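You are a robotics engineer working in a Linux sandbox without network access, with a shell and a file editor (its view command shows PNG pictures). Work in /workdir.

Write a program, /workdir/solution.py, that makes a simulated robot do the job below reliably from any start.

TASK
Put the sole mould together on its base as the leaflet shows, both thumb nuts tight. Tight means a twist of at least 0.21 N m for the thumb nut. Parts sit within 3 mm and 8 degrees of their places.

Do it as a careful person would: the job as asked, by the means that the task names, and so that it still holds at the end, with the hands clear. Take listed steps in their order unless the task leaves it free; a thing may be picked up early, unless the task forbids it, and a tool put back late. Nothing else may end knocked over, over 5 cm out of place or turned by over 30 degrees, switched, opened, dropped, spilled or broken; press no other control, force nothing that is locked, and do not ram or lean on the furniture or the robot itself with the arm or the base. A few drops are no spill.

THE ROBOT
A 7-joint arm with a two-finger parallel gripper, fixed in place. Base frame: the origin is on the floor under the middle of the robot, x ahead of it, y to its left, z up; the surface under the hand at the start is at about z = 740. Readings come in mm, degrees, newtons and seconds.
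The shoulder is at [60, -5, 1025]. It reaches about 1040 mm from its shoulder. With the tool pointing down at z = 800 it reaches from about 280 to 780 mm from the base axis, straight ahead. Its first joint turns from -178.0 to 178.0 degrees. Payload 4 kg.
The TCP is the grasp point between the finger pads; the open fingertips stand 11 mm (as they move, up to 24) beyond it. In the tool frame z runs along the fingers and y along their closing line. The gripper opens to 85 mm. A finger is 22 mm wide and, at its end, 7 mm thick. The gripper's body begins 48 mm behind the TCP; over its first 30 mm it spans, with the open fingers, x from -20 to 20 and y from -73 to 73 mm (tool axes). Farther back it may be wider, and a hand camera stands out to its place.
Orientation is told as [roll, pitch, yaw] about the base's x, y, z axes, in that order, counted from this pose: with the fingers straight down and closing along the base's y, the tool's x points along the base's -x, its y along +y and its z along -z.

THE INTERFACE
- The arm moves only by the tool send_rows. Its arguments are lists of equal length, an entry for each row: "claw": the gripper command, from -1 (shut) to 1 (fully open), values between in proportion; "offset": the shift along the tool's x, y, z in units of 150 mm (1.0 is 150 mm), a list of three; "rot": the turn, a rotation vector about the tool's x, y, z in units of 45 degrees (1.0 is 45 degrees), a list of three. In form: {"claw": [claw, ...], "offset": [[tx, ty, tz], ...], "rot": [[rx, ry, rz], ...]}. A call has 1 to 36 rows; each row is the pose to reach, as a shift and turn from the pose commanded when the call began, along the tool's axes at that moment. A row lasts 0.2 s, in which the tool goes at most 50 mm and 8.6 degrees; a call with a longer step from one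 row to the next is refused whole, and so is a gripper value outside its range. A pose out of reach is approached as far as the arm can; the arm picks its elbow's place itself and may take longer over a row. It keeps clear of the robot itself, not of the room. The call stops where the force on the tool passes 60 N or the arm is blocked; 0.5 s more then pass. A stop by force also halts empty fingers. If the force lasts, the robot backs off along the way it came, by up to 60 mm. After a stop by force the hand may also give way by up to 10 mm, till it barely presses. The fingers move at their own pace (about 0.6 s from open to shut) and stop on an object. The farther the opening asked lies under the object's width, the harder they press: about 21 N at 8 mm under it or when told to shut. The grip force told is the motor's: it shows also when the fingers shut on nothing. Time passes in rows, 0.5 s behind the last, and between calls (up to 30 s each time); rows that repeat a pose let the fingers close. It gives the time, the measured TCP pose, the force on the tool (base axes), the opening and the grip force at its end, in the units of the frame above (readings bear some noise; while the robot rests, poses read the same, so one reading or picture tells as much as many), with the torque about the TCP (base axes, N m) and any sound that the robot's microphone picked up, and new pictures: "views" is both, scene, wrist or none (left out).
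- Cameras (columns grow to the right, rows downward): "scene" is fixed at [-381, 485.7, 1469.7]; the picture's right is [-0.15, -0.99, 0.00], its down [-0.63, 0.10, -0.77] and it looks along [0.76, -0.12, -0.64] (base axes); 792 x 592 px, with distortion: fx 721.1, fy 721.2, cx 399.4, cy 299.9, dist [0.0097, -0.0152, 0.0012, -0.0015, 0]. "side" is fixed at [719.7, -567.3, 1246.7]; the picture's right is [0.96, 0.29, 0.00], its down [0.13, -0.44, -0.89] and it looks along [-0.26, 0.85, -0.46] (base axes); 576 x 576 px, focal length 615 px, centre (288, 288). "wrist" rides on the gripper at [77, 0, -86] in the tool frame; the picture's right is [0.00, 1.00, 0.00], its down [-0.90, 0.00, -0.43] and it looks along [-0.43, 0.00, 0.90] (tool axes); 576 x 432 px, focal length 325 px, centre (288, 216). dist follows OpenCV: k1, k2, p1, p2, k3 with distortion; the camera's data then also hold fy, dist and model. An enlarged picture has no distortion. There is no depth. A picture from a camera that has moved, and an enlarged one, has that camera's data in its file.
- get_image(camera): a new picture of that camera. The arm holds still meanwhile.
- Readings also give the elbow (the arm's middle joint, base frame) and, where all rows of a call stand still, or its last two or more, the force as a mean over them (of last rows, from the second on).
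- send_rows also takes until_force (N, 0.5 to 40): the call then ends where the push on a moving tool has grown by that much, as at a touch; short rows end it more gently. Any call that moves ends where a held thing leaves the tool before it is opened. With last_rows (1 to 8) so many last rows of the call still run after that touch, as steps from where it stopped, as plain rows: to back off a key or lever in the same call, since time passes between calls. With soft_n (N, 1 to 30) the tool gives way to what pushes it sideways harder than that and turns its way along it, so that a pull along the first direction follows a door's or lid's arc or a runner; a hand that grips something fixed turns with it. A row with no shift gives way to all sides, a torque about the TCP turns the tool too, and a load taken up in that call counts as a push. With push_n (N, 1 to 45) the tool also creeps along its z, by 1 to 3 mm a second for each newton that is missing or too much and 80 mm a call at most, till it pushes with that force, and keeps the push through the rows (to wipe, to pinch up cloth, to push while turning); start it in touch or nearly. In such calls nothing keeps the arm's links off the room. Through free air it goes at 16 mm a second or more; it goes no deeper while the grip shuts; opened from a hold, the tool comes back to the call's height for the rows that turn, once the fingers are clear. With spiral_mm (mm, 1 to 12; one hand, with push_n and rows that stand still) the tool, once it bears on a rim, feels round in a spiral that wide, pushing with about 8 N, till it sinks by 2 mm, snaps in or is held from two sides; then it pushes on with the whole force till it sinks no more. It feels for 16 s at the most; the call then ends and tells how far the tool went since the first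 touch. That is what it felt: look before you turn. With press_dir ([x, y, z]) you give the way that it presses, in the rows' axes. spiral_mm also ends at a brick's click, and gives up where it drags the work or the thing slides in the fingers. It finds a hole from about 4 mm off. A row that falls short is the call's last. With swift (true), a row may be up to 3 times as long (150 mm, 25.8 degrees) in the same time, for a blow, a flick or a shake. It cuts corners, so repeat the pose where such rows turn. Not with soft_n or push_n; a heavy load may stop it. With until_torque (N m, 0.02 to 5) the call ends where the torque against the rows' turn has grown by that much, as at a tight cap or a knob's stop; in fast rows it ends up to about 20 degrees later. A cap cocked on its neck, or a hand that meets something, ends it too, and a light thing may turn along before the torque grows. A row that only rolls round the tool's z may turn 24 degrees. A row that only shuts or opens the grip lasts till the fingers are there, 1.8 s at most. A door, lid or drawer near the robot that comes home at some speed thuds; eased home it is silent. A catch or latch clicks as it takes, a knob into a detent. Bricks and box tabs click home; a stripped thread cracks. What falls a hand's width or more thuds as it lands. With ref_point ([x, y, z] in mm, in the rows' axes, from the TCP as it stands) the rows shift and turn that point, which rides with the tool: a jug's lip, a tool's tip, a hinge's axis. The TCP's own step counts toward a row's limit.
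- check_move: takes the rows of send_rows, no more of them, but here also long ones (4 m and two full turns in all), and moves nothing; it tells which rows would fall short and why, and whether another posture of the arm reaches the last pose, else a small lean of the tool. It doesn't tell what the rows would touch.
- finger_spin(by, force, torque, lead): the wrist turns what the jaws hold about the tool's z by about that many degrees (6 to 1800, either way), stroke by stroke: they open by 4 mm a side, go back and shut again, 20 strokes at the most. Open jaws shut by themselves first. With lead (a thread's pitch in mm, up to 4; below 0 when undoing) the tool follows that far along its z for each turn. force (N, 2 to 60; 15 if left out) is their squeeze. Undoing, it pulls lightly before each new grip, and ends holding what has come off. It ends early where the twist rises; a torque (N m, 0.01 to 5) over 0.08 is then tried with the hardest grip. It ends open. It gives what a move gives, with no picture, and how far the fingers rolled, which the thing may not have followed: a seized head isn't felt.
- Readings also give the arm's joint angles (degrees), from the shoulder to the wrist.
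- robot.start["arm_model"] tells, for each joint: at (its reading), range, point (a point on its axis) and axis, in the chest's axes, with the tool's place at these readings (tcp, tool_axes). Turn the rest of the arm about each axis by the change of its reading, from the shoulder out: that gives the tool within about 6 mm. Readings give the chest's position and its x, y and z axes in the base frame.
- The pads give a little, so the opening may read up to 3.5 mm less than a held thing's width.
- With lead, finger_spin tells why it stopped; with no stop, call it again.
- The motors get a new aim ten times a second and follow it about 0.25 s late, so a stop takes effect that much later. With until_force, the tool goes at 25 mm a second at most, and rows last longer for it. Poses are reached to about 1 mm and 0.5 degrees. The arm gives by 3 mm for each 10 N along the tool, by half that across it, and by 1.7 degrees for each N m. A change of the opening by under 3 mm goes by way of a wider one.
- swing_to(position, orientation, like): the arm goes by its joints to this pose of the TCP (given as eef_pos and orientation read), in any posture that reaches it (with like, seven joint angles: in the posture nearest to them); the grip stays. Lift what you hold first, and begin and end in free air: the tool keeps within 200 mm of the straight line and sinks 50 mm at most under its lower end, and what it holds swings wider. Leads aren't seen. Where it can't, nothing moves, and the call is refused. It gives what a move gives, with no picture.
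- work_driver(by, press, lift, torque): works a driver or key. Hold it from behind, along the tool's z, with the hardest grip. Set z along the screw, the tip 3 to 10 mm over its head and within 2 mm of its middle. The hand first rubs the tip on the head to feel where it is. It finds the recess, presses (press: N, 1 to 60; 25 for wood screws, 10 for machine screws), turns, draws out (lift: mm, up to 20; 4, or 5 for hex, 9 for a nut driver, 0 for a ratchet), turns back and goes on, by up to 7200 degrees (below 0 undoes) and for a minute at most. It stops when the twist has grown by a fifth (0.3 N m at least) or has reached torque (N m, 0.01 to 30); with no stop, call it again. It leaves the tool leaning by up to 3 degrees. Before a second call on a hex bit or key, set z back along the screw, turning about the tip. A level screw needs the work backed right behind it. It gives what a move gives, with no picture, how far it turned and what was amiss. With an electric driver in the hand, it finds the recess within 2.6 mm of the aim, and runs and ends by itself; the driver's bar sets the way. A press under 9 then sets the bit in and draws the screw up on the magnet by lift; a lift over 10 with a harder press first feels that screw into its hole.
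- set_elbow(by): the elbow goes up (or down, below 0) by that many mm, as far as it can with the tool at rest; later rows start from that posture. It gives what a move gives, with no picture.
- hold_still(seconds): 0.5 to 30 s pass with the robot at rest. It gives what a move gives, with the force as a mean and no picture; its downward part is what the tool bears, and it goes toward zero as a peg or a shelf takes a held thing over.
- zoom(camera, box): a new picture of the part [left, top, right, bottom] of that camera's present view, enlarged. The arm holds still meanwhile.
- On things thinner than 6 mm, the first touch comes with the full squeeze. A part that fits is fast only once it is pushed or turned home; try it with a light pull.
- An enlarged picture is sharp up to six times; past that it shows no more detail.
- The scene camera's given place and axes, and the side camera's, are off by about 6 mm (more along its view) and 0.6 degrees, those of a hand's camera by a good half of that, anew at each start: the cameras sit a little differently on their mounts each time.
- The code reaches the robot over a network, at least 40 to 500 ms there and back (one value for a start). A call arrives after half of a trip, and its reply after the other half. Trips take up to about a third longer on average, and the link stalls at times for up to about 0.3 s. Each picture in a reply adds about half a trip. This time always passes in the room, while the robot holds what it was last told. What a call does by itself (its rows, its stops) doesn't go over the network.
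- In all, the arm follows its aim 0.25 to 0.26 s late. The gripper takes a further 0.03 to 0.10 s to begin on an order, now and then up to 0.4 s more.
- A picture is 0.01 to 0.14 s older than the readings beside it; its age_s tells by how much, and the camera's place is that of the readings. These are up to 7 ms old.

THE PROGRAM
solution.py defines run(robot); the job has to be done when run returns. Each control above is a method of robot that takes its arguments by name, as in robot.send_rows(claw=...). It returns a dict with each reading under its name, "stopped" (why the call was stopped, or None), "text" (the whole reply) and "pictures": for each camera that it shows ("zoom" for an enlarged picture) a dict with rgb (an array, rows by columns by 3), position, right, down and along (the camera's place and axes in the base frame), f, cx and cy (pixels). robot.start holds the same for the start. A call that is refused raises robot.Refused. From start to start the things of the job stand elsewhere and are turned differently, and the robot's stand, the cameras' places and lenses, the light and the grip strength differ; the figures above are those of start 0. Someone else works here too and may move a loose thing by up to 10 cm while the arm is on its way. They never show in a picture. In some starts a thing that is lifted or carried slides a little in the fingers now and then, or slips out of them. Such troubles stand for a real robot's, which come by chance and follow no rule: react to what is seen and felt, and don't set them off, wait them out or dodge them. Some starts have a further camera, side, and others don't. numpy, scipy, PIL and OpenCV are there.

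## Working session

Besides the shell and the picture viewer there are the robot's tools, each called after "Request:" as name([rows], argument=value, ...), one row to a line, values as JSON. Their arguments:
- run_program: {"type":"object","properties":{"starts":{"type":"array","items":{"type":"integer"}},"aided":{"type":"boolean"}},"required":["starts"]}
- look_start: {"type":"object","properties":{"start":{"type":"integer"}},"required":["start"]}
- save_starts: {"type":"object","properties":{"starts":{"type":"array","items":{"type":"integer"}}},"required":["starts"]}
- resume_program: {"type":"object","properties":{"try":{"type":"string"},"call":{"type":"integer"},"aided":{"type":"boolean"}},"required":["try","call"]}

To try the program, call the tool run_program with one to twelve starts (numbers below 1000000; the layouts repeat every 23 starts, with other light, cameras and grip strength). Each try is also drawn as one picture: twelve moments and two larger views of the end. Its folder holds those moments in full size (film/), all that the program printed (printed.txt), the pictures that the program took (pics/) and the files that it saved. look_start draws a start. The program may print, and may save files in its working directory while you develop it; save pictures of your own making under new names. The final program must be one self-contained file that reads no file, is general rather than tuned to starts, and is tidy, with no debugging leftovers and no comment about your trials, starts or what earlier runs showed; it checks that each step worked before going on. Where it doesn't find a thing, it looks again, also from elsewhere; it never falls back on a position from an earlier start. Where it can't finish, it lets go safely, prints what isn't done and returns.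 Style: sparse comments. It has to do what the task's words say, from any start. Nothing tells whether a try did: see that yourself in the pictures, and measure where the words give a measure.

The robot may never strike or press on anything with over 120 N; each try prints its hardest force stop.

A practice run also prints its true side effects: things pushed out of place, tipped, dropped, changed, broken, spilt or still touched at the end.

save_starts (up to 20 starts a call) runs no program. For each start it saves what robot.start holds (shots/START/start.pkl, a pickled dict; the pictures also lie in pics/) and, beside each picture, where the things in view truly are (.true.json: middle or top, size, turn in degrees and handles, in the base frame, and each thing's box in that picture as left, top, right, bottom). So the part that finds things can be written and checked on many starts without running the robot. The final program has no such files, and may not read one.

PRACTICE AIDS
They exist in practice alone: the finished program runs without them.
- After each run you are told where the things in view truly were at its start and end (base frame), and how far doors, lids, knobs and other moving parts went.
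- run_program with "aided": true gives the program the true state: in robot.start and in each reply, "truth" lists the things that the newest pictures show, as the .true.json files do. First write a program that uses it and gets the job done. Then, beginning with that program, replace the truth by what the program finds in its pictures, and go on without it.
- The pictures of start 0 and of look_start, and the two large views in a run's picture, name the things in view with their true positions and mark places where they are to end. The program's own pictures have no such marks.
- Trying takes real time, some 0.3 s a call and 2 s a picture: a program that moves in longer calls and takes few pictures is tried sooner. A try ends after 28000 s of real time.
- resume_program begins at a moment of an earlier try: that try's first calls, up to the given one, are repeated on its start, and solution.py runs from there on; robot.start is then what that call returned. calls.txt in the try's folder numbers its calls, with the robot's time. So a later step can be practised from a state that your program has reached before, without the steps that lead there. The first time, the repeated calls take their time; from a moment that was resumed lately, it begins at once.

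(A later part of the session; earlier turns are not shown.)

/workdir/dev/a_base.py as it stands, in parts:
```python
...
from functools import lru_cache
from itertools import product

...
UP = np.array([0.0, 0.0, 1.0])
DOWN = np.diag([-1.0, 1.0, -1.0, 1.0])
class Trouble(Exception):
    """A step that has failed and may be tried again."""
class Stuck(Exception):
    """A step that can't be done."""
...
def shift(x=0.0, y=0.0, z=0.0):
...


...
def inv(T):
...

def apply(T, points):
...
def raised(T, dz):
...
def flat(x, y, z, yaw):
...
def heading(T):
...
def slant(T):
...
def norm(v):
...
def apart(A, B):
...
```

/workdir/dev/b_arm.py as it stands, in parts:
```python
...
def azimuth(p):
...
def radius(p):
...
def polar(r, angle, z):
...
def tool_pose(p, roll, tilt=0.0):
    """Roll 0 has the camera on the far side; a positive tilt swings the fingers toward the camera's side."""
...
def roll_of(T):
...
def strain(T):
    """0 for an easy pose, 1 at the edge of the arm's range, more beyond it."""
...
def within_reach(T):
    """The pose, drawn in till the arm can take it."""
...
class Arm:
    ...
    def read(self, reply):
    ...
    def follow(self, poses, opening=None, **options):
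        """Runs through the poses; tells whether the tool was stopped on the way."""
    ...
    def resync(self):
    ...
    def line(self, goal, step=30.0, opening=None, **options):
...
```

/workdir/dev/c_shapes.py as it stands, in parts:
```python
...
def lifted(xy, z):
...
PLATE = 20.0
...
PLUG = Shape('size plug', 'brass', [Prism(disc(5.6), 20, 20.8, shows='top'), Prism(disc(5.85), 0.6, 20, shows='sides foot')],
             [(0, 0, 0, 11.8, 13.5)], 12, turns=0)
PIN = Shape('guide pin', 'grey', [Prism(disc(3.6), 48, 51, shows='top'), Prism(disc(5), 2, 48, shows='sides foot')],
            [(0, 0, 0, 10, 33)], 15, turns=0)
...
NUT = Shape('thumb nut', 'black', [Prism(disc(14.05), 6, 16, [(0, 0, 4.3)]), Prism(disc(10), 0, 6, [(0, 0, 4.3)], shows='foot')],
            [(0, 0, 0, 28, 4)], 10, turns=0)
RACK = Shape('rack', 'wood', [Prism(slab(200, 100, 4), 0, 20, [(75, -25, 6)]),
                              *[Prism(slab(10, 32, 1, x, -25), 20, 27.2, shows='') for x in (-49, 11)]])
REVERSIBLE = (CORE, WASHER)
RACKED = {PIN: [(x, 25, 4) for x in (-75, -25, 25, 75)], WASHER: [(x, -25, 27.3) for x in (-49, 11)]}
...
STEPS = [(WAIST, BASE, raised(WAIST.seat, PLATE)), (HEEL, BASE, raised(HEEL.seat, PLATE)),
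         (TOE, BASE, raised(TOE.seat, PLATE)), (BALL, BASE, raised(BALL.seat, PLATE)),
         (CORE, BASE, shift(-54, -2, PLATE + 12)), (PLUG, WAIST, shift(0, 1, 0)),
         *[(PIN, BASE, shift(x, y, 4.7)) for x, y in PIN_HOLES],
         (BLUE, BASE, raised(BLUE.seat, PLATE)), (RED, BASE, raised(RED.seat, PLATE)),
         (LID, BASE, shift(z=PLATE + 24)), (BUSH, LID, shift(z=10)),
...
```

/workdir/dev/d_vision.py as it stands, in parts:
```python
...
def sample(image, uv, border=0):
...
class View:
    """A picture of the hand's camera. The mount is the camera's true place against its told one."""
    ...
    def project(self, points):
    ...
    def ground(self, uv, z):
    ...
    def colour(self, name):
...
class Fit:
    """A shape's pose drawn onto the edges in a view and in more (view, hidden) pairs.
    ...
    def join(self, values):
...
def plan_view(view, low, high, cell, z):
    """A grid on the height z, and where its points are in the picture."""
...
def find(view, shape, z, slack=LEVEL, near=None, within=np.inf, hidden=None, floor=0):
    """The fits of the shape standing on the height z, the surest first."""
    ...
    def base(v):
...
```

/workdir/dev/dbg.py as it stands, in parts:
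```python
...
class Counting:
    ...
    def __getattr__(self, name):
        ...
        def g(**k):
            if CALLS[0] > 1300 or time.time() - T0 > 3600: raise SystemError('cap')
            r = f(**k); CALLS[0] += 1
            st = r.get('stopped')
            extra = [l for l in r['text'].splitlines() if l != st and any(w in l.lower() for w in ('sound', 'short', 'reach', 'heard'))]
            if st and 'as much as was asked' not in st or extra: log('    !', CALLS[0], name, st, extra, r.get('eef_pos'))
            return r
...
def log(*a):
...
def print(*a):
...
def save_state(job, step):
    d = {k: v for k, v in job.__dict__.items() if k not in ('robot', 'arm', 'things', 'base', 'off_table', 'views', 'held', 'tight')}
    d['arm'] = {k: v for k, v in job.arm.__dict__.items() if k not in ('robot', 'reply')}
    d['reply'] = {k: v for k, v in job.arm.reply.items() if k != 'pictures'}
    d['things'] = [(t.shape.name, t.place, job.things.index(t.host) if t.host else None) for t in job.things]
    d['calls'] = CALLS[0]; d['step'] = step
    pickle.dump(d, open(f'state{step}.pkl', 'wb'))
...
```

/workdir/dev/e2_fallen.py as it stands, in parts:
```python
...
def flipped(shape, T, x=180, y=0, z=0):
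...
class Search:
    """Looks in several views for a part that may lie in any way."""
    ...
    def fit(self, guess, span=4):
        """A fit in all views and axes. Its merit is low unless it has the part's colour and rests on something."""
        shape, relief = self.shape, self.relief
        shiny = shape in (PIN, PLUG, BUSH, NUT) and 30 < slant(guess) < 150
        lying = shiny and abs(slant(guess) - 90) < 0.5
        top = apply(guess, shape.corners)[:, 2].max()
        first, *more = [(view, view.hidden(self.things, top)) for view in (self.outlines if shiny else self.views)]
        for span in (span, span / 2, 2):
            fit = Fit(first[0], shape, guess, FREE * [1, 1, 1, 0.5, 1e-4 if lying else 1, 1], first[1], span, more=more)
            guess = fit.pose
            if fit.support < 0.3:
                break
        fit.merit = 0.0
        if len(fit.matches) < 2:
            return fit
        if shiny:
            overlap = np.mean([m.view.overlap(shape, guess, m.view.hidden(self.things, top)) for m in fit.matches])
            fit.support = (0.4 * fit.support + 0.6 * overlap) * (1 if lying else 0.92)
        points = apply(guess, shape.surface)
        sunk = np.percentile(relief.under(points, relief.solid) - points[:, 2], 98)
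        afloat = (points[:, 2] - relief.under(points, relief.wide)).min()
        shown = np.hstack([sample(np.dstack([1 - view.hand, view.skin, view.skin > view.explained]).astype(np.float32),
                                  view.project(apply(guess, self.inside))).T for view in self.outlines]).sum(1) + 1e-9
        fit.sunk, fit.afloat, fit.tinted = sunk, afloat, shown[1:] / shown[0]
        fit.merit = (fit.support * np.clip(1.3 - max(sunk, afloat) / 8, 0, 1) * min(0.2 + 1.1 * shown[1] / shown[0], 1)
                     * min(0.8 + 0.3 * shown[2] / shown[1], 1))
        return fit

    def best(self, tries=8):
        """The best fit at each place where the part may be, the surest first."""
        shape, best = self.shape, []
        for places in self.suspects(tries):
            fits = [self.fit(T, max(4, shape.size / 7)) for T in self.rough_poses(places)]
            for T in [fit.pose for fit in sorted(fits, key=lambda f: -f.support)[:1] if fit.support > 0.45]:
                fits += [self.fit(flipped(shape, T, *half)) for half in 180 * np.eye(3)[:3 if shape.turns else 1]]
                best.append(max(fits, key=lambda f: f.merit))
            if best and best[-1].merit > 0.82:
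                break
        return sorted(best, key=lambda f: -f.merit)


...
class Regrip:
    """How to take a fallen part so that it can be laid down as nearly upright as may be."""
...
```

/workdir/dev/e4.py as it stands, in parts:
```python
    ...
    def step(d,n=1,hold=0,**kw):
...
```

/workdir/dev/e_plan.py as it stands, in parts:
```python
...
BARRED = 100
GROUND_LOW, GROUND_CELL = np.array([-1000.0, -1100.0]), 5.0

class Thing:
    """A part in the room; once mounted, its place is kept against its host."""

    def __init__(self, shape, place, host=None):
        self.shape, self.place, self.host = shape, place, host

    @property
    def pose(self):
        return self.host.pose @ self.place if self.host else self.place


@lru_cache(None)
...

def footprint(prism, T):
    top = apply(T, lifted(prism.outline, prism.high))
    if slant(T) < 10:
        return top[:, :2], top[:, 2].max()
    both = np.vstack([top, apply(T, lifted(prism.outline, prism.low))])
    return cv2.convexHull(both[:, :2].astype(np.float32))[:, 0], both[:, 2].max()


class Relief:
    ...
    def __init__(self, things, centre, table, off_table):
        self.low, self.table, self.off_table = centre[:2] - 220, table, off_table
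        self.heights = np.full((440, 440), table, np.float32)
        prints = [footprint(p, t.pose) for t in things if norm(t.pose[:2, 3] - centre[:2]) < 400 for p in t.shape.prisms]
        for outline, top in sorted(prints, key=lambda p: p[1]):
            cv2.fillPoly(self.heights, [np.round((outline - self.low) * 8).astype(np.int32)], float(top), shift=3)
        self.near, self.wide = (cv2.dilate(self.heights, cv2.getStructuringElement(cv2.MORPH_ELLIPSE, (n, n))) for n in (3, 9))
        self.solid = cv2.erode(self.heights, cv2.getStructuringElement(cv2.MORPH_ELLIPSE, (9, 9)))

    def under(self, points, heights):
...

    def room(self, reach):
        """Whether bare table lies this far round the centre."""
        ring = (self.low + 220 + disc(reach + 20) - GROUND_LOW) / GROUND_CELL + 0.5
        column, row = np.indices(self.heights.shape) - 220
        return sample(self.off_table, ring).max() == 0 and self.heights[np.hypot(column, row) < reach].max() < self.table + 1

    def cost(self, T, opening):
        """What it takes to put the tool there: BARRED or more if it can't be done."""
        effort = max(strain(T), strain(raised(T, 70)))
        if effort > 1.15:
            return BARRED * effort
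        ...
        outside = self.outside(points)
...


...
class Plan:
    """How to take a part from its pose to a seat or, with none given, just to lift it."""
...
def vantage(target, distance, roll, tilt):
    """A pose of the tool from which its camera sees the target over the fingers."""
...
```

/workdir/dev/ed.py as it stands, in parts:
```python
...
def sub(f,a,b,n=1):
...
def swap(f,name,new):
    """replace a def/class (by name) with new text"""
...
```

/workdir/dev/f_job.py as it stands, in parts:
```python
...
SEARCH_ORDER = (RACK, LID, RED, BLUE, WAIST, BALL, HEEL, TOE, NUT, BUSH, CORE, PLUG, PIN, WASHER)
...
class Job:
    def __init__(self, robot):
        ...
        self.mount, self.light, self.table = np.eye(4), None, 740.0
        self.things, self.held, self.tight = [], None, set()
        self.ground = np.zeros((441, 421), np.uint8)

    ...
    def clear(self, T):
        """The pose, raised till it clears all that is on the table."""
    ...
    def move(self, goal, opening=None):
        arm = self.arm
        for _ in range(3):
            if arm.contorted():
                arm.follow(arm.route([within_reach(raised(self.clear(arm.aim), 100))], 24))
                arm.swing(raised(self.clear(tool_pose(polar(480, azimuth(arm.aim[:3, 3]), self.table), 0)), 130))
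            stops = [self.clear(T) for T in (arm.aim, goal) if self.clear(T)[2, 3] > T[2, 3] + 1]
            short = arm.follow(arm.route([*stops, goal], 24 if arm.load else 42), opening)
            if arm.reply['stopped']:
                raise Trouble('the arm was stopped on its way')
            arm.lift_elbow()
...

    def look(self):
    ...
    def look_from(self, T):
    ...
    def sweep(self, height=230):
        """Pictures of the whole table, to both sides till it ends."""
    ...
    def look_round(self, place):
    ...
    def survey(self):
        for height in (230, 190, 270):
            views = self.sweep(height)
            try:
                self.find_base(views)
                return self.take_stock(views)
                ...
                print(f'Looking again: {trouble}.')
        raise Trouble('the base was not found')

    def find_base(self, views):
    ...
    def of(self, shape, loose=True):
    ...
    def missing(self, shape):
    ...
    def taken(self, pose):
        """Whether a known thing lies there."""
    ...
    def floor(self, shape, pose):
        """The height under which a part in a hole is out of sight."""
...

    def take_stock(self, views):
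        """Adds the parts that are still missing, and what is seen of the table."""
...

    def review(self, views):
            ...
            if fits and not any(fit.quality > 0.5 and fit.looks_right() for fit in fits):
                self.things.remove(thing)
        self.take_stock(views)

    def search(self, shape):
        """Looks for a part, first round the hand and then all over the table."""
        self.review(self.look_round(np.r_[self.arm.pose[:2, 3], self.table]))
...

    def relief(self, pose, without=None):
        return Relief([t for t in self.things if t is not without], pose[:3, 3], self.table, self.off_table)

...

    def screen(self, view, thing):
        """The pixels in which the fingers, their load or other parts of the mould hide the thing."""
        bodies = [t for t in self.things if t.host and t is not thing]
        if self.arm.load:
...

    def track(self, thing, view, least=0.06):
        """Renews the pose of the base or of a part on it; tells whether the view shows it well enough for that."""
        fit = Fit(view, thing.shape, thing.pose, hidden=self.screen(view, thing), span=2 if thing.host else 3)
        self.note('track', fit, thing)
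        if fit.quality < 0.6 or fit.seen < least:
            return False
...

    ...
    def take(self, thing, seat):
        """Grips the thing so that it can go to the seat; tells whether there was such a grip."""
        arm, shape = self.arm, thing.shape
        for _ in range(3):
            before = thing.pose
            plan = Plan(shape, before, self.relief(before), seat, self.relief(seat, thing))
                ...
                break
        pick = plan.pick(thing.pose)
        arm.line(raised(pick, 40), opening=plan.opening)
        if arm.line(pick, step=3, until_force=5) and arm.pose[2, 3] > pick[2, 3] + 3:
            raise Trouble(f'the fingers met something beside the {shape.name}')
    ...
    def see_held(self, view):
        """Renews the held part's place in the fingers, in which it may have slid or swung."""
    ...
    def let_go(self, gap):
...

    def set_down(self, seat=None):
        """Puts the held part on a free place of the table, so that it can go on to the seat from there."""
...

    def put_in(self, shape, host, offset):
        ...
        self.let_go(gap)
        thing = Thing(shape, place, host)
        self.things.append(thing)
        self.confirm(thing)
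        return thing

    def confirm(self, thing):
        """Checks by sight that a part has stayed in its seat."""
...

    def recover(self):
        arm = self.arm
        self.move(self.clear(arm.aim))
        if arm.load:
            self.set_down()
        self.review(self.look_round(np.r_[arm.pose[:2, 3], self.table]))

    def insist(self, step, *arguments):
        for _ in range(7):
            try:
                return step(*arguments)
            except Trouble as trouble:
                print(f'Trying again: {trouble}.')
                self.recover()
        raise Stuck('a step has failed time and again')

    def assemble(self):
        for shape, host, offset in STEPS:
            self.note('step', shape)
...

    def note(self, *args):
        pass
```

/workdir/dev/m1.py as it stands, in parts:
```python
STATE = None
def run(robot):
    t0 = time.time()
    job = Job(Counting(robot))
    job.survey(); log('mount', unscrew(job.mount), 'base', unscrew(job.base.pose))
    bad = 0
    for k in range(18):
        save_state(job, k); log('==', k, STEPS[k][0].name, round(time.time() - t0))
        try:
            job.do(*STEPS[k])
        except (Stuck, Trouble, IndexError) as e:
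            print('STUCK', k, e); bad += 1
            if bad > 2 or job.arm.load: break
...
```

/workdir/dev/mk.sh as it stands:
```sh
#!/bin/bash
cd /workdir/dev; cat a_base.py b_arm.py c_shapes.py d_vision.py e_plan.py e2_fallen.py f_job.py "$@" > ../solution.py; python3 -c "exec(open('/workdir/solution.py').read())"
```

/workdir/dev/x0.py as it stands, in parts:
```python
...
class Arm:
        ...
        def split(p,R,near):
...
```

View /workdir/tmp/a.png

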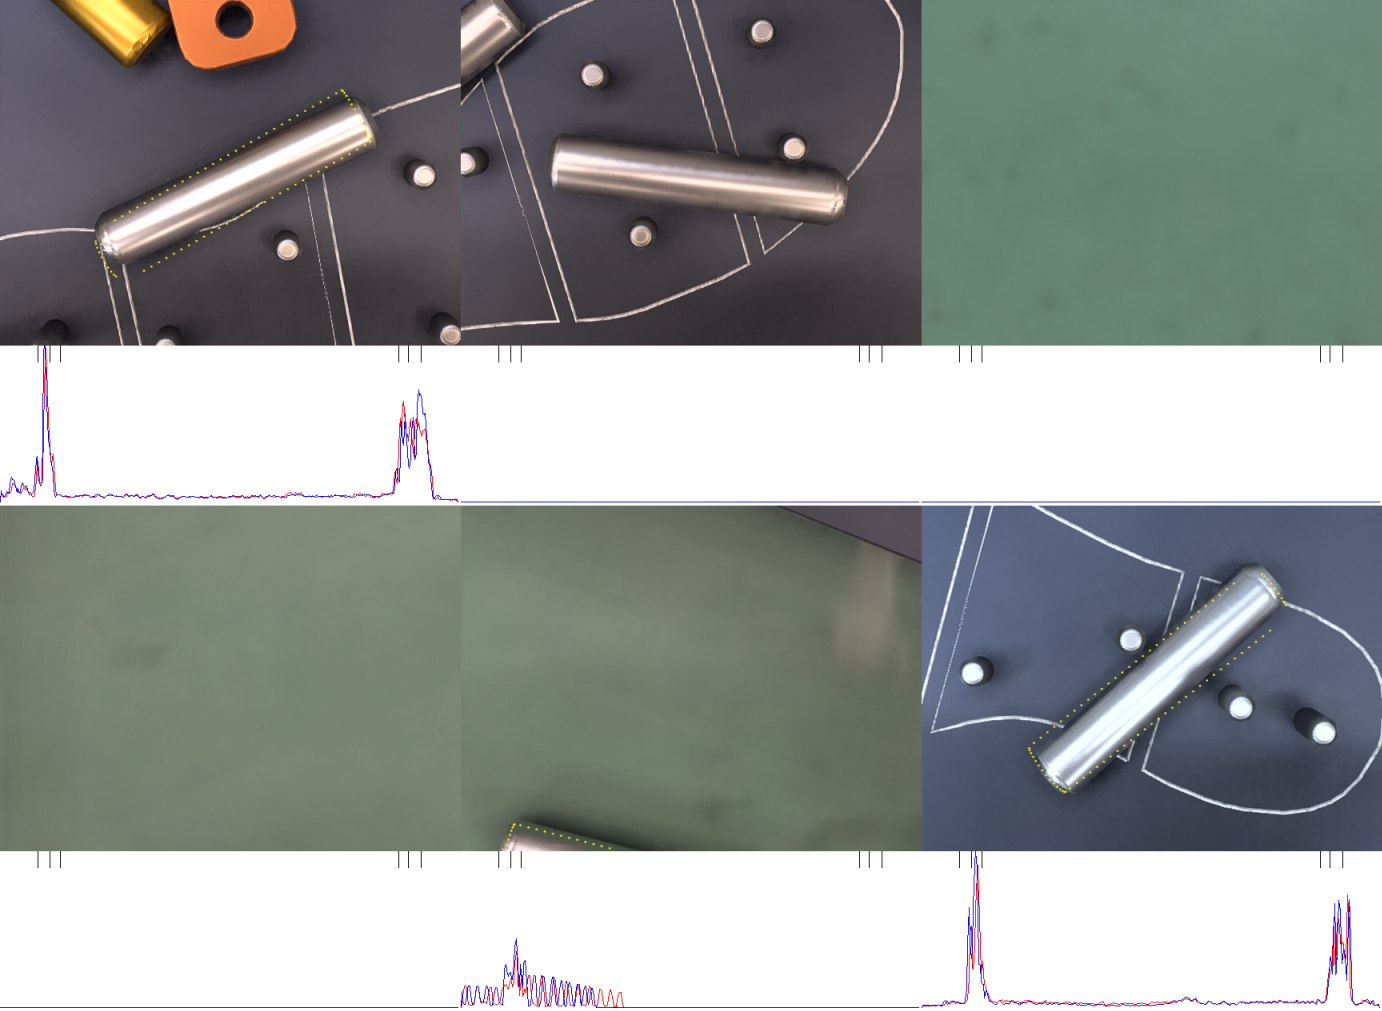

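```bash
cd /workdir/dev; rm -rf old2; mkdir old2; cp *.py old2/; cat > /tmp/x.py <<'E'
from ed import *
# ---- planning
swap('e_plan.py','Thing','''
class Thing:
    """A part in the room; once mounted, its place is kept against its host."""

    def __init__(self, shape, place, host=None, fallen=False):
        self.shape, self.place, self.host, self.fallen = shape, place, host, fallen

    @property
    def pose(self):
        return self.host.pose @ self.place if self.host else self.place
''')
swap('e_plan.py','footprint','''
def stamp(mask, prism, T, low, cell, value=1):
    """Fills what a prism covers in a map that begins at low."""
    outlines = [apply(T, lifted(prism.outline, z))[:, :2] for z in prism.levels]
    if abs(T[2, 2]) < 0.5:
        outlines = [cv2.convexHull(np.vstack(outlines).astype(np.float32))[:, 0]]
    for outline in outlines if slant(T) > 3 else outlines[-1:]:
        cv2.fillPoly(mask, [np.round((outline - low) * 8 / cell).astype(np.int32)], value, shift=3)
    return mask
''')
sub('e_plan.py','''        prints = [footprint(p, t.pose) for t in things if norm(t.pose[:2, 3] - centre[:2]) < 400 for p in t.shape.prisms]
        for outline, top in sorted(prints, key=lambda p: p[1]):
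            cv2.fillPoly(self.heights, [np.round((outline - self.low) * 8).astype(np.int32)], float(top), shift=3)
''','''        for prism, T in ((p, t.pose) for t in things if norm(t.pose[:2, 3] - centre[:2]) < 400 for p in t.shape.prisms):
            row, column = np.nonzero(stamp(np.zeros((440, 440), np.uint8), prism, T, self.low, 1))
            peak = max(apply(T, prism.corners), key=lambda p: p[2])
            fall = (np.c_[column, row] + self.low - peak[:2]) @ T[:2, 2] / T[2, 2] if abs(T[2, 2]) > 0.5 else 0
            self.heights[row, column] = np.maximum(self.heights[row, column], peak[2] - np.maximum(fall, 0))
''')
s=open('e_plan.py').read(); a=s.index('    def room(self'); b=s.index('    def cost(self'); open('e_plan.py','w').write(s[:a]+s[b:])

# ---- fallen
sub('e2_fallen.py','''        fit.sunk, fit.afloat, fit.tinted = sunk, afloat, shown[1:] / shown[0]
''','')
open('e2_fallen.py','a').write('''def taper_lead(view, pose):
    """How much longer a lying pin's taper is at its top than at its foot; below 0 if it lies the other way round."""
    eye = apply(inv(pose), view.eye)
    angles = np.arctan2(eye[1], eye[0]) + np.radians(np.arange(-45, 46, 5))
    arc, spreads = 4.4 * np.c_[np.cos(angles), np.sin(angles)], []
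    for end in (1, PIN.height - 1):
        tone = sample(view.glow ** 0.3, view.project(apply(pose, [lifted(arc, end + z) for z in np.arange(-4.5, 4.5, 0.15)])))
        change = norm(tone[2:] - tone[:-2]).mean(1)
        change = np.maximum(change - 0.15 * change.max(), 1e-9)
        spreads.append(0.15 * change.sum() ** 2 / (change ** 2).sum())
    return spreads[1] - spreads[0]


def lettering(view, top):
    """The share of a plug's upper end that is taken up by dark strokes, as of its size number."""
    xy, uv = plan_view(view, top[:2] - 9, top[:2] + 9, 0.15, top[2])
    tone = np.log(sample(view.glow, uv)[..., :2].sum(2))
    brass = cv2.morphologyEx(sample(view.colour('brass'), uv), cv2.MORPH_CLOSE, np.ones((11, 11))) > 0.5
    depth = cv2.distanceTransform(np.pad(brass, 1).astype(np.uint8), cv2.DIST_L2, 3)[1:-1, 1:-1]
    middle = xy[depth > 0.9 * depth.max()].mean(0) if brass.any() else top[:2]
    return (cv2.morphologyEx(tone, cv2.MORPH_BLACKHAT, np.ones((11, 11)))[norm(xy - middle) < 3.8] > 0.5).mean()


''')

# ---- job
s=open('f_job.py').read()
a=s.index('    def take_stock(self'); b=s.index('    def relief(self')
s=s[:a]+'''    def racked(self, views, shape):
        """The slots of the rack that are seen to hold a part which isn't in stock."""
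        for T in (rack.pose @ shift(*slot) for rack in self.of(RACK) for slot in RACKED.get(shape, ())):
            if not self.taken(T) and any(find(view, shape, T[2, 3], near=T[:3, 3], within=4, floor=self.floor(shape, T)) for view in views):
                yield T

    def standing(self, views, shape):
        """The poses in which a part that isn't in stock is seen to stand on the table, the sure ones first."""
        fits = []
        for view in views:
            fits += find(view, shape, self.table)
            yield from (fit.pose for fit in fits if fit.quality * fit.seen > 0.85 and not self.taken(fit.pose))
        yield from (fit.pose for fit in sorted(fits, key=lambda f: -f.quality * f.seen) if not self.taken(fit.pose))

    def take_stock(self, views):
        """Lists the parts that the views show, and what they show of the table."""
        for shape in SEARCH_ORDER:
            poses = chain(self.racked(views, shape), self.standing(views, shape))
            while self.missing(shape) and (pose := next(poses, None)) is not None:
                self.things.append(Thing(shape, pose))
        for view in views:
            _, uv = plan_view(view, GROUND_LOW, GROUND_LOW + GROUND_CELL * (np.array(self.ground.shape[::-1]) - 1), GROUND_CELL, self.table)
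            self.ground |= sample(view.colour('table'), uv) > 0.7
        for thing in self.things:
            stamp(self.ground, thing.shape.face, thing.pose, GROUND_LOW, GROUND_CELL)
        solid = cv2.morphologyEx(self.ground, cv2.MORPH_CLOSE, np.ones((9, 9)))
        self.off_table = cv2.distanceTransform(1 - solid, cv2.DIST_L2, 3) * GROUND_CELL
        self.note('stock')

    def search(self, shape):
        """Looks for a missing part, first round the hand and then all over the table."""
        last = np.r_[self.arm.pose[:2, 3], self.table]
        for height in (None, 200, None, 250):
            views = self.sweep(height) if height else self.look_round(last)
            for pose in self.racked(views, shape):
                return self.things.append(Thing(shape, pose))
            areas = [polar(r, a, self.table) for r in (450, 700) for a in range(-100, 101, 25)] if height else [last]
            fits = []
            for area in sorted(areas, key=lambda area: norm(area - last)):
                relief, near = self.relief(shift(*area)), [view for view in views if norm(view.eye[:2] - area[:2]) < 350]
                if len(near) > 1 and all(fit.merit < 0.82 for fit in fits):
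                    fits += Search(near, shape, self.things, relief).best()
            self.note('found', shape.name, [(round(f.merit, 2), apply(f.pose, shape.middle), round(slant(f.pose))) for f in fits])
            if any(self.inspect(shape, fit.pose) for fit in sorted(fits, key=lambda f: -f.merit)[:3] if fit.merit > 0.5):
                return
            for pose in self.standing(views, shape):
                return self.admit(shape, pose)
        raise Stuck(f'the {shape.name} was not found')

    def inspect(self, shape, guess):
        """Looks closely at what may be a missing part; tells whether it was, and has been taken into stock."""
        middle = apply(guess, shape.middle)
        views = [self.look_from(vantage(middle, 215 + 0.5 * shape.size, roll, tilt)) for roll, tilt in ((-85, -6), (0, 10), (85, -6))]
        search = Search(views, shape, self.things, self.relief(shift(*middle)))
        fits = search.turned(guess)
        if max(fit.merit for fit in fits) < 0.82:
            fits += search.best(3)
        best = max(fits, key=lambda f: f.merit)
        self.note('inspect', shape.name, [round(f.merit, 2) for f in fits], apply(best.pose, shape.middle), best.pose[:3, 2] * 100)
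        if best.merit > 0.68:
            mirrored = shape is PLUG and best.pose[:3, 2] @ guess[:3, 2] < 0
            self.admit(shape, flipped(shape, best.pose) if mirrored else best.pose)
        return best.merit > 0.68

    def magnify(self, place, reach):
        """An enlarged picture of a place, from above."""
        view = self.look_from(vantage(place, 170, 0, 20))
        middle, half = view.project(place), reach * view.f / norm(place - view.eye)
        box = np.clip([middle - half, middle + half], 0, view.size).astype(int).ravel().tolist()
        return View(self.robot.zoom(camera='wrist', box=box)['pictures']['zoom'], self.arm.width, self.mount, self.light)

    def admit(self, shape, pose):
        """Takes a part back into stock, after making sure which end is which."""
        middle, on_end = apply(pose, shape.middle), abs(pose[2, 2]) > 0.7
        if shape is PLUG and on_end:
            top = middle + UP * shape.height / 2
            ink = lettering(self.magnify(top, 20), top)
            self.note('ink', ink)
            wrong = (ink > 0.06) != (pose[2, 2] > 0)
        elif shape is PIN and not on_end:
            lead = taper_lead(self.magnify(middle, 34), pose)
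            self.note('taper', lead)
            wrong = lead < 0
        else:
            wrong = shape in REVERSIBLE and pose[2, 2] < 0
        pose = flipped(shape, pose) if wrong else pose
        relief = self.relief(pose)
        bare = relief.under(apply(pose, shape.surface), relief.solid).max() < self.table + 1
        if slant(pose) < (12 if bare and shape.size < 60 else 2.5) and abs(middle[2] - self.table - shape.middle[2]) < 3.5:
            self.things.append(Thing(shape, flat(*middle[:2], self.table, heading(pose)) @ shift(*-shape.middle[:2])))
        else:
            self.things.append(Thing(shape, pose, fallen=True))

'''+s[b:]
open('f_job.py','w').write(s)
sub('a_base.py','from itertools import product','from itertools import chain, product')
sub('e2_fallen.py','''    def best(self, tries=8):''','''    def turned(self, guess):
        """Fits of a pose and of those that are half a turn from it."""
        halves = 180 * np.eye(3)[:3 if self.shape.turns else 1]
        return [self.fit(T) for T in (guess, *(flipped(self.shape, guess, *half) for half in halves))]

    def best(self, tries=8):''')
sub('e2_fallen.py','''                fits += [self.fit(flipped(shape, T, *half)) for half in 180 * np.eye(3)[:3 if shape.turns else 1]]
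                best.append(max(fits, key=lambda f: f.merit))''','''                best.append(max(fits + self.turned(T), key=lambda f: f.merit))''')
sub('e2_fallen.py','''        if len(fit.matches) < 2:
            return fit''','''        known = [apply(t.pose, shape.middle) for t in self.things if t.shape is shape]
        if len(fit.matches) < 2 or any(norm(apply(guess, shape.middle) - middle) < 7 for middle in known):
            return fit''')
sub('f_job.py','''        pick = plan.pick(thing.pose)
        arm.line(raised(pick, 40), opening=plan.opening)
''','''        self.grasp(thing, plan)
        return direct

    def grasp(self, thing, plan):
        arm, shape, pick = self.arm, thing.shape, plan.pick(thing.pose)
        self.things.remove(thing)
        arm.line(raised(pick, 40), opening=plan.opening)
''')
sub('f_job.py','''        self.things.remove(thing)
        self.held = Thing(shape, inv(arm.pose) @ thing.pose @ plan.spin)
        arm.load = arm.width
        return direct
''','''        self.held = Thing(shape, inv(arm.pose) @ thing.pose @ plan.spin, fallen=thing.fallen)
        arm.load = arm.width

    def stand_up(self, thing):
        """Lays a fallen part down again, upright or else a quarter turn nearer to that."""
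        plan = Regrip(thing.shape, thing.pose, self.relief(thing.pose))
        self.note('regrip', thing.shape.name, round(plan.cost, 1), plan.left, plan.width, plan.opening, round(slant(plan.pick(thing.pose) @ DOWN)),
                  round(roll_of(plan.pick(thing.pose))), round(slant(plan.rest @ plan.grip @ DOWN)))
        if plan.cost > BARRED:
            self.things.remove(thing)
            raise Trouble(f'the fallen {thing.shape.name} is out of reach')
        self.move(self.clear(plan.pick(thing.pose)), plan.opening)
        self.grasp(thing, plan)
        self.rest = plan.rest
        self.set_down()
''')
sub('f_job.py','''        arm, shape = self.arm, thing.shape
        for _ in range(3):
            before''','''        shape = thing.shape
        for _ in range(3):
            before''')
swap('f_job.py','set_down','''
    def free_poses(self, shape, rest):
        """Poses on bare table with room for the part and the fingers, the handiest first."""
        bare = cv2.morphologyEx(self.ground, cv2.MORPH_CLOSE, np.ones((3, 3)))
        for thing in self.things:
            stamp(bare, thing.shape.face, thing.pose, GROUND_LOW, GROUND_CELL, 0)
        room, rated = cv2.distanceTransform(bare, cv2.DIST_L2, 3) * GROUND_CELL, []
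        points = np.vstack([shape.surface[::1 + len(shape.surface) // 60], shape.middle])
        for r, angle, yaw in product(range(440, 700, 30), range(-100, 101, 4), range(0, 360, 30)):
            pose = flat(*polar(r, angle, self.table), azimuth(polar(r, angle, 0)) + yaw) @ rest
            clearance = sample(room, (apply(pose, points)[:, :2] - GROUND_LOW) / GROUND_CELL + 0.5)
            margin = min(clearance.min(), clearance[-1] - 20, 50)
            if margin > 12:
                rated.append((apart(pose, self.arm.pose) / 150 + abs(r - 550) / 80 + 80 / margin, pose))
        return [pose for _, pose in sorted(rated, key=lambda option: option[0])]

    def set_down(self, seat=None):
        """Puts the held part on a free place of the table, so that it can go on from there."""
        arm, shape, hold = self.arm, self.held.shape, self.held.place
        rest = self.rest if self.held.fallen else np.eye(4)
        upright, options = slant(rest) < 1 or shape in REVERSIBLE and slant(rest) > 179, []
        for pose in self.free_poses(shape, rest)[:400]:
            if len(options) > 24 or len(options) > 5 and min(option[0] for option in options) < 4:
                break
            if max(strain(raised(pose @ inv(hold), z)) for z in (0, 90)) > 1.1:
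                continue
            relief = self.relief(pose)
            cost = relief.cost(raised(pose @ inv(hold), shape.drop), arm.load + 4) + 0.05 * len(options)
            if cost < BARRED and seat is not None:
                cost += Plan(shape, pose, relief, seat, self.relief(seat)).cost
            elif cost < BARRED and not upright:
                onward = Regrip(shape, pose, relief)
                cost += (onward.cost - 12 * onward.left) / 2
            options.append((cost, pose))
        if not options:
            raise Stuck(f'there is no room for the {shape.name}')
        cost, pose = min(options, key=lambda option: option[0])
        self.note('setdown', round(cost, 1), len(options), pose[:3, 3], round(radius(pose[:3, 3])), round(roll_of(pose @ inv(hold))))
        self.move(self.clear(pose @ inv(hold)))
        if not self.held.fallen:
            self.see_held(self.look())
        goal = pose @ inv(self.held.place)
        arm.line(raised(goal, 25))
        arm.line(raised(goal, -5), step=3, until_force=4)
        self.note('laid', goal)
        self.let_go(12)
        if upright and self.held.fallen:
            self.admit(shape, pose)
        elif upright or not self.inspect(shape, pose):
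            self.things.append(Thing(shape, pose, fallen=not upright))

    def fetch(self, shape, seat):
        """Takes up a part in a grip that brings it to the seat."""
        for _ in range(8):
            if self.missing(shape):
                self.search(shape)
            thing = min(self.of(shape), key=lambda t: (not t.fallen, radius(t.pose[:3, 3])))
            if thing.fallen:
                self.stand_up(thing)
            elif self.take(thing, seat):
                return
            else:
                self.set_down(seat)
        raise Trouble(f'no grip takes the {shape.name} to its seat')
''')
sub('f_job.py','''        arm = self.arm
        if not self.of(shape):
            self.search(shape)
        thing = min(self.of(shape), key=lambda t: radius(t.pose[:3, 3]))
        if not self.take(thing, host.pose @ offset):
            self.set_down(host.pose @ offset)
            if not self.take(self.things[-1], host.pose @ offset):
                raise Trouble(f'no grip takes the {shape.name} to its seat')
        for touches in (8, 16, 28):''','''        arm, thing = self.arm, Thing(shape, offset, host)
        if self.missing(shape) and apart(arm.pose, thing.pose) < 30 and all(self.seated(thing)):
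            self.things.append(thing)
            return thing
        self.fetch(shape, thing.pose)
        for touches in (8, 20):''')
sub('f_job.py','''        thing = Thing(shape, place, host)
        self.things.append(thing)
        self.confirm(thing)
        return thing
''','''        thing.place = place
        if not any(self.seated(thing)):
            raise Trouble(f'the {shape.name} is not in its seat')
        self.things.append(thing)
        return thing
''')
swap('f_job.py','confirm','''
    def seated(self, thing):
        """Tells, view by view, whether a part is seen in its seat."""
        place = thing.pose[:3, 3]
        for T in (self.arm.aim, vantage(place, 200, -60, 0), vantage(place, 200, 60, 0)):
            view = self.look_from(T)
            self.track(self.base, view, thing)
            height = 4 if thing.shape is NUT else 0.7
            fit = Fit(view, thing.shape, thing.pose, [1, 1, height, 1, 1, 1], self.screen(view, thing), floor=self.table + PLATE)
            self.note('placed', fit, thing)
            yield fit.quality > 0.5 and apart(fit.pose, thing.pose) < 2.5
''')
sub('f_job.py','''    def screen(self, view, thing):
        """The pixels in which the fingers, their load or other parts of the mould hide the thing."""
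        bodies = [t for t in self.things if t.host and t is not thing]''','''    def screen(self, view, thing, *more):
        """The pixels in which the fingers, their load or other parts of the mould hide the thing."""
        bodies = [t for t in (*self.things, *more) if (t.host or t.fallen) and t is not thing]''')
sub('f_job.py','''    def track(self, thing, view, least=0.06):''','''    def track(self, thing, view, *more):''')
sub('f_job.py','hidden=self.screen(view, thing), span=2 if','hidden=self.screen(view, thing, *more), span=2 if')
sub('f_job.py','fit.seen < least','fit.seen < 0.06')
swap('f_job.py','recover','''
    def recover(self):
        self.move(self.clear(self.arm.aim))
        if self.arm.load:
            self.set_down()
''')
swap('f_job.py','insist','''
    def insist(self, step, *arguments):
        for attempt in range(12):
            try:
                if attempt:
                    self.recover()
                return step(*arguments)
            except Trouble as trouble:
                print(f'Trying again: {trouble}.')
        raise Stuck('a step has failed time and again')
''')
sub('f_job.py','''        self.things, self.held, self.tight = [], None, set()
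''','''        self.things, self.held, self.rest, self.tight = [], None, None, set()
''')
sub('f_job.py','''        raise Trouble('the base was not found')''','''        raise Stuck('the base was not found')''')
sub('f_job.py','''            views = self.sweep(height)
            try:
                self.find_base(views)''','''            try:
                views = self.sweep(height)
                self.find_base(views)''')
sub('f_job.py','''    def note(self, *args):
        pass
''','''    def withdraw(self):
        """Lays down what is still held and takes the open hand well clear."""
        try:
            self.recover()
        except (Trouble, Stuck):
            if self.arm.load:
                self.arm.line(raised(self.arm.aim, -300), step=5, until_force=4)
                self.let_go(12)
        self.arm.line(within_reach(raised(self.clear(self.arm.aim), 90)), opening=85)

    def undone(self):
        shapes = dict.fromkeys(step[0] for step in STEPS)
        short = [s.name for s in shapes if sum(step[0] is s for step in STEPS) > sum(bool(t.host) for t in self.of(s, False))]
        return [f'putting in the {name}' for name in short] + ['tightening the thumb nuts'] * (len(self.tight) < 2)

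    def note(self, *args):
        pass

''')
open('g_run.py','w').write('''
def run(robot):
    job = Job(robot)
    try:
        job.survey()
        job.assemble()
    except (Stuck, robot.Refused) as reason:
        print(f'Giving up: {reason}.')
    job.withdraw()
    print('Not done: ' + ', '.join(job.undone()) + '.' if job.undone() else 'The mould is together and both thumb nuts are tight.')
''')
open('m1.py','w').write('''_run = run
def run(robot):
    try:
        _run(Counting(robot))
    except SystemError as e:
        print('CAP', e)
    print('end', round(time.time() - T0))
''')
sub('mk.sh','f_job.py','f_job.py g_run.py')
sub('dbg.py',"('robot', 'arm', 'things', 'base', 'off_table', 'views', 'held', 'tight')","('robot', 'arm', 'things', 'base', 'off_table', 'views', 'held', 'tight', 'rest')")
sub('dbg.py','CALLS[0] > 1300 or time.time() - T0 > 3600','CALLS[0] > 1600 or time.time() - T0 > 4500')
E
PYTHONPATH=. python3 /tmp/x.py && ./mk.sh dbg.py m1.py && cd ../tmp && export OMP_NUM_THREADS=1 && python3 t8.py 14,16,17,18; python3 -c "import pyflakes" ; python3 -V
```

```text
14 0 heel core       slant  179 z  28 r 564 cost   2.4 left 0 w 27.6 open 45.6 pick (1, 0) roll -75 put (0, 0) 0.5s
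14 1 size plug       slant   90 z  26 r 553 cost   7.0 left 0 w 11.8 open 29.8 pick (-35, 0) roll 45 put (55, 0) 0.3s
14 2 guide pin       slant   90 z  27 r 542 cost   7.1 left 0 w 10 open 28 pick (-35, 0) roll 119 put (55, 0) 0.4s
14 3 waist insert    slant    0 z  19 r 538 cost   1.8 left 0 w 36.3 open 54.3 pick (0, 0) roll -36 put (0, 0) 0.8s
14 4 guide pin       slant   69 z   3 r 749 cost   8.4 left 0 w 10 open 28 pick (-13, -19) roll -83 put (55, 0) 1.2s
14 5 heel insert     slant   90 z  19 r 386 cost   7.9 left 0 w 40.5 open 58.5 pick (-35, 9) roll 55 put (55, 0) 0.2s
14 6 sprue bush      slant  178 z  45 r 489 cost  19.3 left 1 w 22 open 40 pick (59, 1) roll 117 put (-30, 0) 4.9s
14 7 toe insert      slant    1 z  32 r 531 cost   1.8 left 0 w 52.2 open 70.2 pick (-1, 0) roll 1 put (0, 0) 0.5s
14 8 ball insert     slant    2 z  29 r 515 cost   2.0 left 0 w 54.7 open 72.7 pick (2, 1) roll 74 put (0, 0) 0.6s
14 9 washer          slant   97 z  27 r 495 cost  15.0 left 1 w 22 open 40 pick (-2, -1) roll -5 put (5, 0) 1.1s
14 10 thumb nut       slant  179 z  16 r 531 cost  18.3 left 1 w 28 open 46 pick (54, 1) roll -71 put (-35, 0) 4.7s
14 11 blue side frame slant    8 z  12 r 498 cost   1.7 left 0 w 19.2 open 37.2 pick (8, -1) roll -75 put (0, 0) 0.4s
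14 12 lid             slant   18 z  38 r 521 cost   2.2 left 0 w 60 open 78 pick (-3, -3) roll -33 put (15, 0) 0.6s
16 0 heel core       slant  178 z   8 r 703 cost   2.9 left 0 w 27.6 open 45.6 pick (3, 0) roll 43 put (5, 0) 0.5s
16 1 size plug       slant   90 z  27 r 477 cost  13.2 left 1 w 11.8 open 29.8 pick (0, 0) roll -10 put (0, 0) 0.5s
16 2 guide pin       slant   66 z   3 r 284 cost   5.1 left 0 w 10 open 28 pick (-36, -1) roll 9 put (30, 0) 1.0s
16 3 waist insert    slant    1 z  20 r 548 cost   2.4 left 0 w 36 open 54 pick (1, 0) roll -103 put (0, 0) 0.7s
16 4 guide pin       slant  137 z  38 r 399 cost  18.4 left 1 w 10 open 28 pick (37, -4) roll 61 put (-10, 0) 3.2s
16 5 heel insert     slant  167 z  36 r 548 cost  27.4 left 2 w 40.5 open 58.5 pick (-6, -6) roll -17 put (5, 0) 0.4s
16 6 sprue bush      slant   62 z   1 r 471 cost   4.2 left 0 w 22 open 40 pick (-7, 3) roll -31 put (55, 0) 0.4s
16 7 toe insert      slant    1 z  -0 r 663 cost   1.9 left 0 w 52.2 open 70.2 pick (-1, 0) roll -5 put (0, 0) 0.5s
16 8 thumb nut       slant    1 z   1 r 455 cost   1.5 left 0 w 28 open 46 pick (-1, 0) roll -65 put (0, 0) 4.4s
16 9 ball insert     slant  180 z  12 r 566 cost  20.7 left 1 w 54.7 open 72.7 pick (-35, 0) roll -59 put (55, -7) 0.6s
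16 10 washer          slant    0 z   0 r 536 cost   5.6 left 0 w 22 open 40 pick (0, 0) roll -63 put (0, 0) 5.0s
16 11 thumb nut       slant    0 z  21 r 534 cost   1.5 left 0 w 28 open 46 pick (0, 0) roll -34 put (0, 0) 4.0s
16 12 blue side frame slant   16 z  27 r 503 cost   5.1 left 0 w 19.2 open 37.2 pick (11, -15) roll -64 put (5, 0) 0.3s
17 0 heel core       slant  178 z   9 r 442 cost   2.4 left 0 w 27.6 open 45.6 pick (2, 0) roll 19 put (0, 0) 0.4s
17 1 size plug       slant   90 z  26 r 536 cost  14.2 left 1 w 11.8 open 19.8 pick (0, 0) roll 102 put (0, 0) 1.1s
17 2 guide pin       slant   90 z   7 r 441 cost  13.2 left 1 w 10 open 28 pick (0, 0) roll -34 put (0, 0) 1.5s
17 3 waist insert    slant    1 z  20 r 486 cost   4.4 left 0 w 36.3 open 44.3 pick (-1, 0) roll 10 put (0, 0) 0.8s
17 4 guide pin       slant   90 z   7 r 390 cost   6.5 left 0 w 10 open 28 pick (-35, 0) roll -105 put (55, 0) 0.4s
17 5 heel insert     slant   32 z  30 r 487 cost   3.7 left 0 w 40.5 open 58.5 pick (31, 4) roll 111 put (0, 0) 0.4s
17 6 sprue bush      slant  178 z  26 r 356 cost  19.3 left 1 w 22 open 40 pick (-33, 0) roll -38 put (55, 0) 5.3s
17 7 thumb nut       slant   26 z   2 r 379 cost   3.0 left 0 w 28 open 46 pick (-1, -2) roll 29 put (25, 0) 1.8s
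17 8 ball insert     slant   11 z  25 r 566 cost   2.9 left 0 w 34.8 open 52.8 pick (10, -5) roll 111 put (0, 0) 0.8s
17 9 washer          slant    1 z  20 r 555 cost   5.0 left 0 w 22 open 40 pick (1, 0) roll -111 put (0, 0) 8.2s
17 10 thumb nut       slant   40 z  15 r 541 cost   3.9 left 0 w 28 open 46 pick (40, 5) roll -111 put (0, 0) 1.5s
17 11 blue side frame slant    8 z  32 r 505 cost   1.6 left 0 w 19.2 open 37.2 pick (8, 0) roll -102 put (0, 0) 0.5s
17 12 lid             slant   18 z  37 r 597 cost   2.9 left 0 w 32 open 50 pick (-18, 0) roll 7 put (0, 0) 0.5s
18 0 heel core       slant    1 z  19 r 673 cost   2.3 left 0 w 27.6 open 45.6 pick (1, 0) roll -11 put (0, 0) 0.7s
18 1 size plug       slant   72 z   0 r 500 cost   8.7 left 0 w 11.8 open 29.8 pick (-27, -5) roll -47 put (45, 0) 0.9s
18 2 guide pin       slant   90 z  27 r 629 cost  20.7 left 1 w 10 open 28 pick (15, -15) roll -54 put (15, 0) 3.9s
18 3 waist insert    slant    1 z  19 r 650 cost   2.9 left 0 w 36.3 open 54.3 pick (4, 0) roll 7 put (5, 0) 0.9s
18 4 heel insert     slant    0 z  -0 r 507 cost   1.8 left 0 w 40.5 open 58.5 pick (0, 0) roll -63 put (0, 0) 0.5s
18 5 sprue bush      slant   90 z  31 r 621 cost   5.2 left 0 w 22 open 40 pick (-35, 0) roll 108 put (55, 0) 0.2s
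18 6 toe insert      slant  165 z  35 r 642 cost  27.9 left 2 w 52.2 open 70.2 pick (-2, 10) roll 25 put (10, 0) 0.6s
18 7 thumb nut       slant   13 z  22 r 684 cost   2.3 left 0 w 28 open 46 pick (2, 0) roll 33 put (15, 0) 2.5s
18 8 washer          slant    1 z   0 r 562 cost   5.1 left 0 w 22 open 40 pick (1, 0) roll 79 put (0, 0) 6.8s
18 9 thumb nut       slant    1 z  -0 r 574 cost   1.5 left 0 w 28 open 46 pick (-1, 0) roll 67 put (0, 0) 4.2s
18 10 blue side frame slant    7 z  36 r 643 cost   2.4 left 0 w 19.2 open 37.2 pick (4, 5) roll -103 put (0, 0) 0.4s
18 11 lid             slant   19 z  44 r 707 cost   5.6 left 0 w 60 open 78 pick (15, -13) roll 36 put (30, 0) 0.6s
Python 3.13.15Traceback (most recent call last):
  File "<string>", line 1, in <module>
    import pyflakes
ModuleNotFoundError: No module named 'pyflakes'
```

```bash
cd /workdir/dev; cat > e10.py <<'E'
import traceback
SETS = [(5, 1, 6, 16), (6, 13, 3, 14), (16, 5, 10, 0), (13, 7, 2, 12), (14, 17, 5, 6), (4, 11, 13, 6)]
def truth_of(job, shape, place):
    T = job.robot._r.get_image(camera='wrist').get('truth', []) + job.robot._r.get_image(camera='scene').get('truth', [])
    c = [o for o in T if o['name'].split()[-1] == shape.name.split()[-1]]
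    if not c: return None
    o = min(c, key=lambda o: norm(o['centre'][:2] - place[:2]))
    return o['centre'], 'tilt', o['tilt'], 'yaw', o['yaw']
def run(robot):
    job = Job(Counting(robot)); arm = job.arm
    job.survey()
    seed = int(abs(robot.start['eef_pos'][0]) * 10) + SEED
    rng = np.random.default_rng(seed)
    _admit = job.admit
    def admit(shape, pose):
        _admit(shape, pose); t = job.things[-1]; m = apply(t.pose, shape.middle)
        log('   admit', shape.name, m, 'slant', round(slant(t.pose)), 'fallen', t.fallen, 'TRUE', truth_of(job, shape, m))
    job.admit = admit
    def stand(shape):
        for _ in range(8):
            if job.missing(shape): job.search(shape)
            f = [t for t in job.of(shape) if t.fallen]
            if not f: return
            job.stand_up(f[0])
        raise Stuck('rounds')
    for k in PICK(rng, seed):
        shape = STEPS[k][0]; t0 = time.time(); log('==', shape.name, round(t0 - T0))
        try:
            job.insist(job.fetch, shape, job.base.pose @ shift(z=40))
            a = arm.aim[:3, 3]; b = apply(job.base.pose, [rng.uniform(-70, 70), rng.uniform(-30, 30), 0])
            p = a + (b - a) * min(1, rng.uniform(0.0, 1.3)); p = polar(min(radius(p), 680), azimuth(p), 0)
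            T = job.clear(tool_pose(p + [0, 0, 780], rng.choice([-80, 80]), rng.uniform(0, 40) if shape.reach < 50 else 0))
            job.move(T); arm.load = 0
            arm.follow([shift(*rng.normal(0, 8, 2)) @ T] * 3, 85)
            log('   dropped', p[:2], truth_of(job, shape, p))
            job.insist(stand, shape)
            m = apply(job.things[-1].pose, shape.middle)
            print('OK', shape.name, m[:2], truth_of(job, shape, m), round(time.time() - t0), 's')
        except SystemError:
            print('CAP'); break
        except Exception as e:
            print('FAIL', shape.name, repr(e)); log(traceback.format_exc()); arm.load = 0; arm.resync(); job.move(job.clear(arm.aim), 85)
            if job.missing(shape): job.things.append(Thing(shape, shift(0, 0, 0), job.base)); job.things[-1].place = shift(0, 0, -500)
SEED = 0
PICK = lambda rng, seed: SETS[seed % len(SETS)]
E
./mk.sh dbg.py e10.py
```

```text
(no output)
```

Request:
run_program(starts=[1,5,8,13], aided=true)

```text
start 1: the simulator could not run this start; take another

start 5: the simulator could not run this start; take another

start 8: the simulator could not run this start; take another

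start 13: the simulator could not run this start; take another
```

```bash
cd /workdir; ls -lat runs | head; ls -la runs/024* 2>/dev/null | head -40; df -h /workdir /tmp; du -sh runs; wc solution.py; free -m; ps aux --sort=-%mem | head -5
```

```text
total 232
drwxr-xr-x  4 agent agent  4096 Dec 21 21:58 023_start0
drwxr-xr-x 56 agent agent  4096 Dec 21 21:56 .
drwxr-xr-x  4 agent agent  4096 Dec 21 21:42 022_start16
drwxr-xr-x  4 agent agent  4096 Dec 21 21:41 022_start14
drwxr-xr-x  4 agent agent  4096 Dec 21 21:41 022_start18
drwxr-xr-x  4 agent agent  4096 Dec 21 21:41 022_start17
drwxr-xr-x  4 agent agent  4096 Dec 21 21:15 021_start7
drwxr-xr-x  4 agent agent  4096 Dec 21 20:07 021_start12
drwxr-xr-x  4 agent agent  4096 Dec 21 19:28 021_start5
Filesystem      Size  Used Avail Use% Mounted on
/dev/vda        252G  4.6G   77G   6% /
/dev/vda        252G  4.6G   77G   6% /
3.1G	runs
 1796 11843 94916 solution.py
               total        used        free      shared  buff/cache   available
Mem:            3991         274        3809          13          64        3717
Swap:              0           0           0
USER       PID %CPU %MEM    VSZ   RSS TTY      STAT START   TIME COMMAND
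root         1  0.5  0.3  67812 13160 ?        S<Ll 16:47   1:53 /process_api --firecracker-init --addr 0.0.0.0:2024 --max-ws-buffer-size 32768 --block-local-connections --log-vsock-port 5002 --control-vsock-port 5001 --listen-vsock-port 2024 --tcp-readiness-only --auth-required
agent      576  0.0  0.1   5960  4976 ?        Ss   16:47   0:00 bash /dev/fd/3
agent     4441  0.0  0.1   7112  4180 ?        R    22:42   0:00 ps aux --sort=-%mem
```

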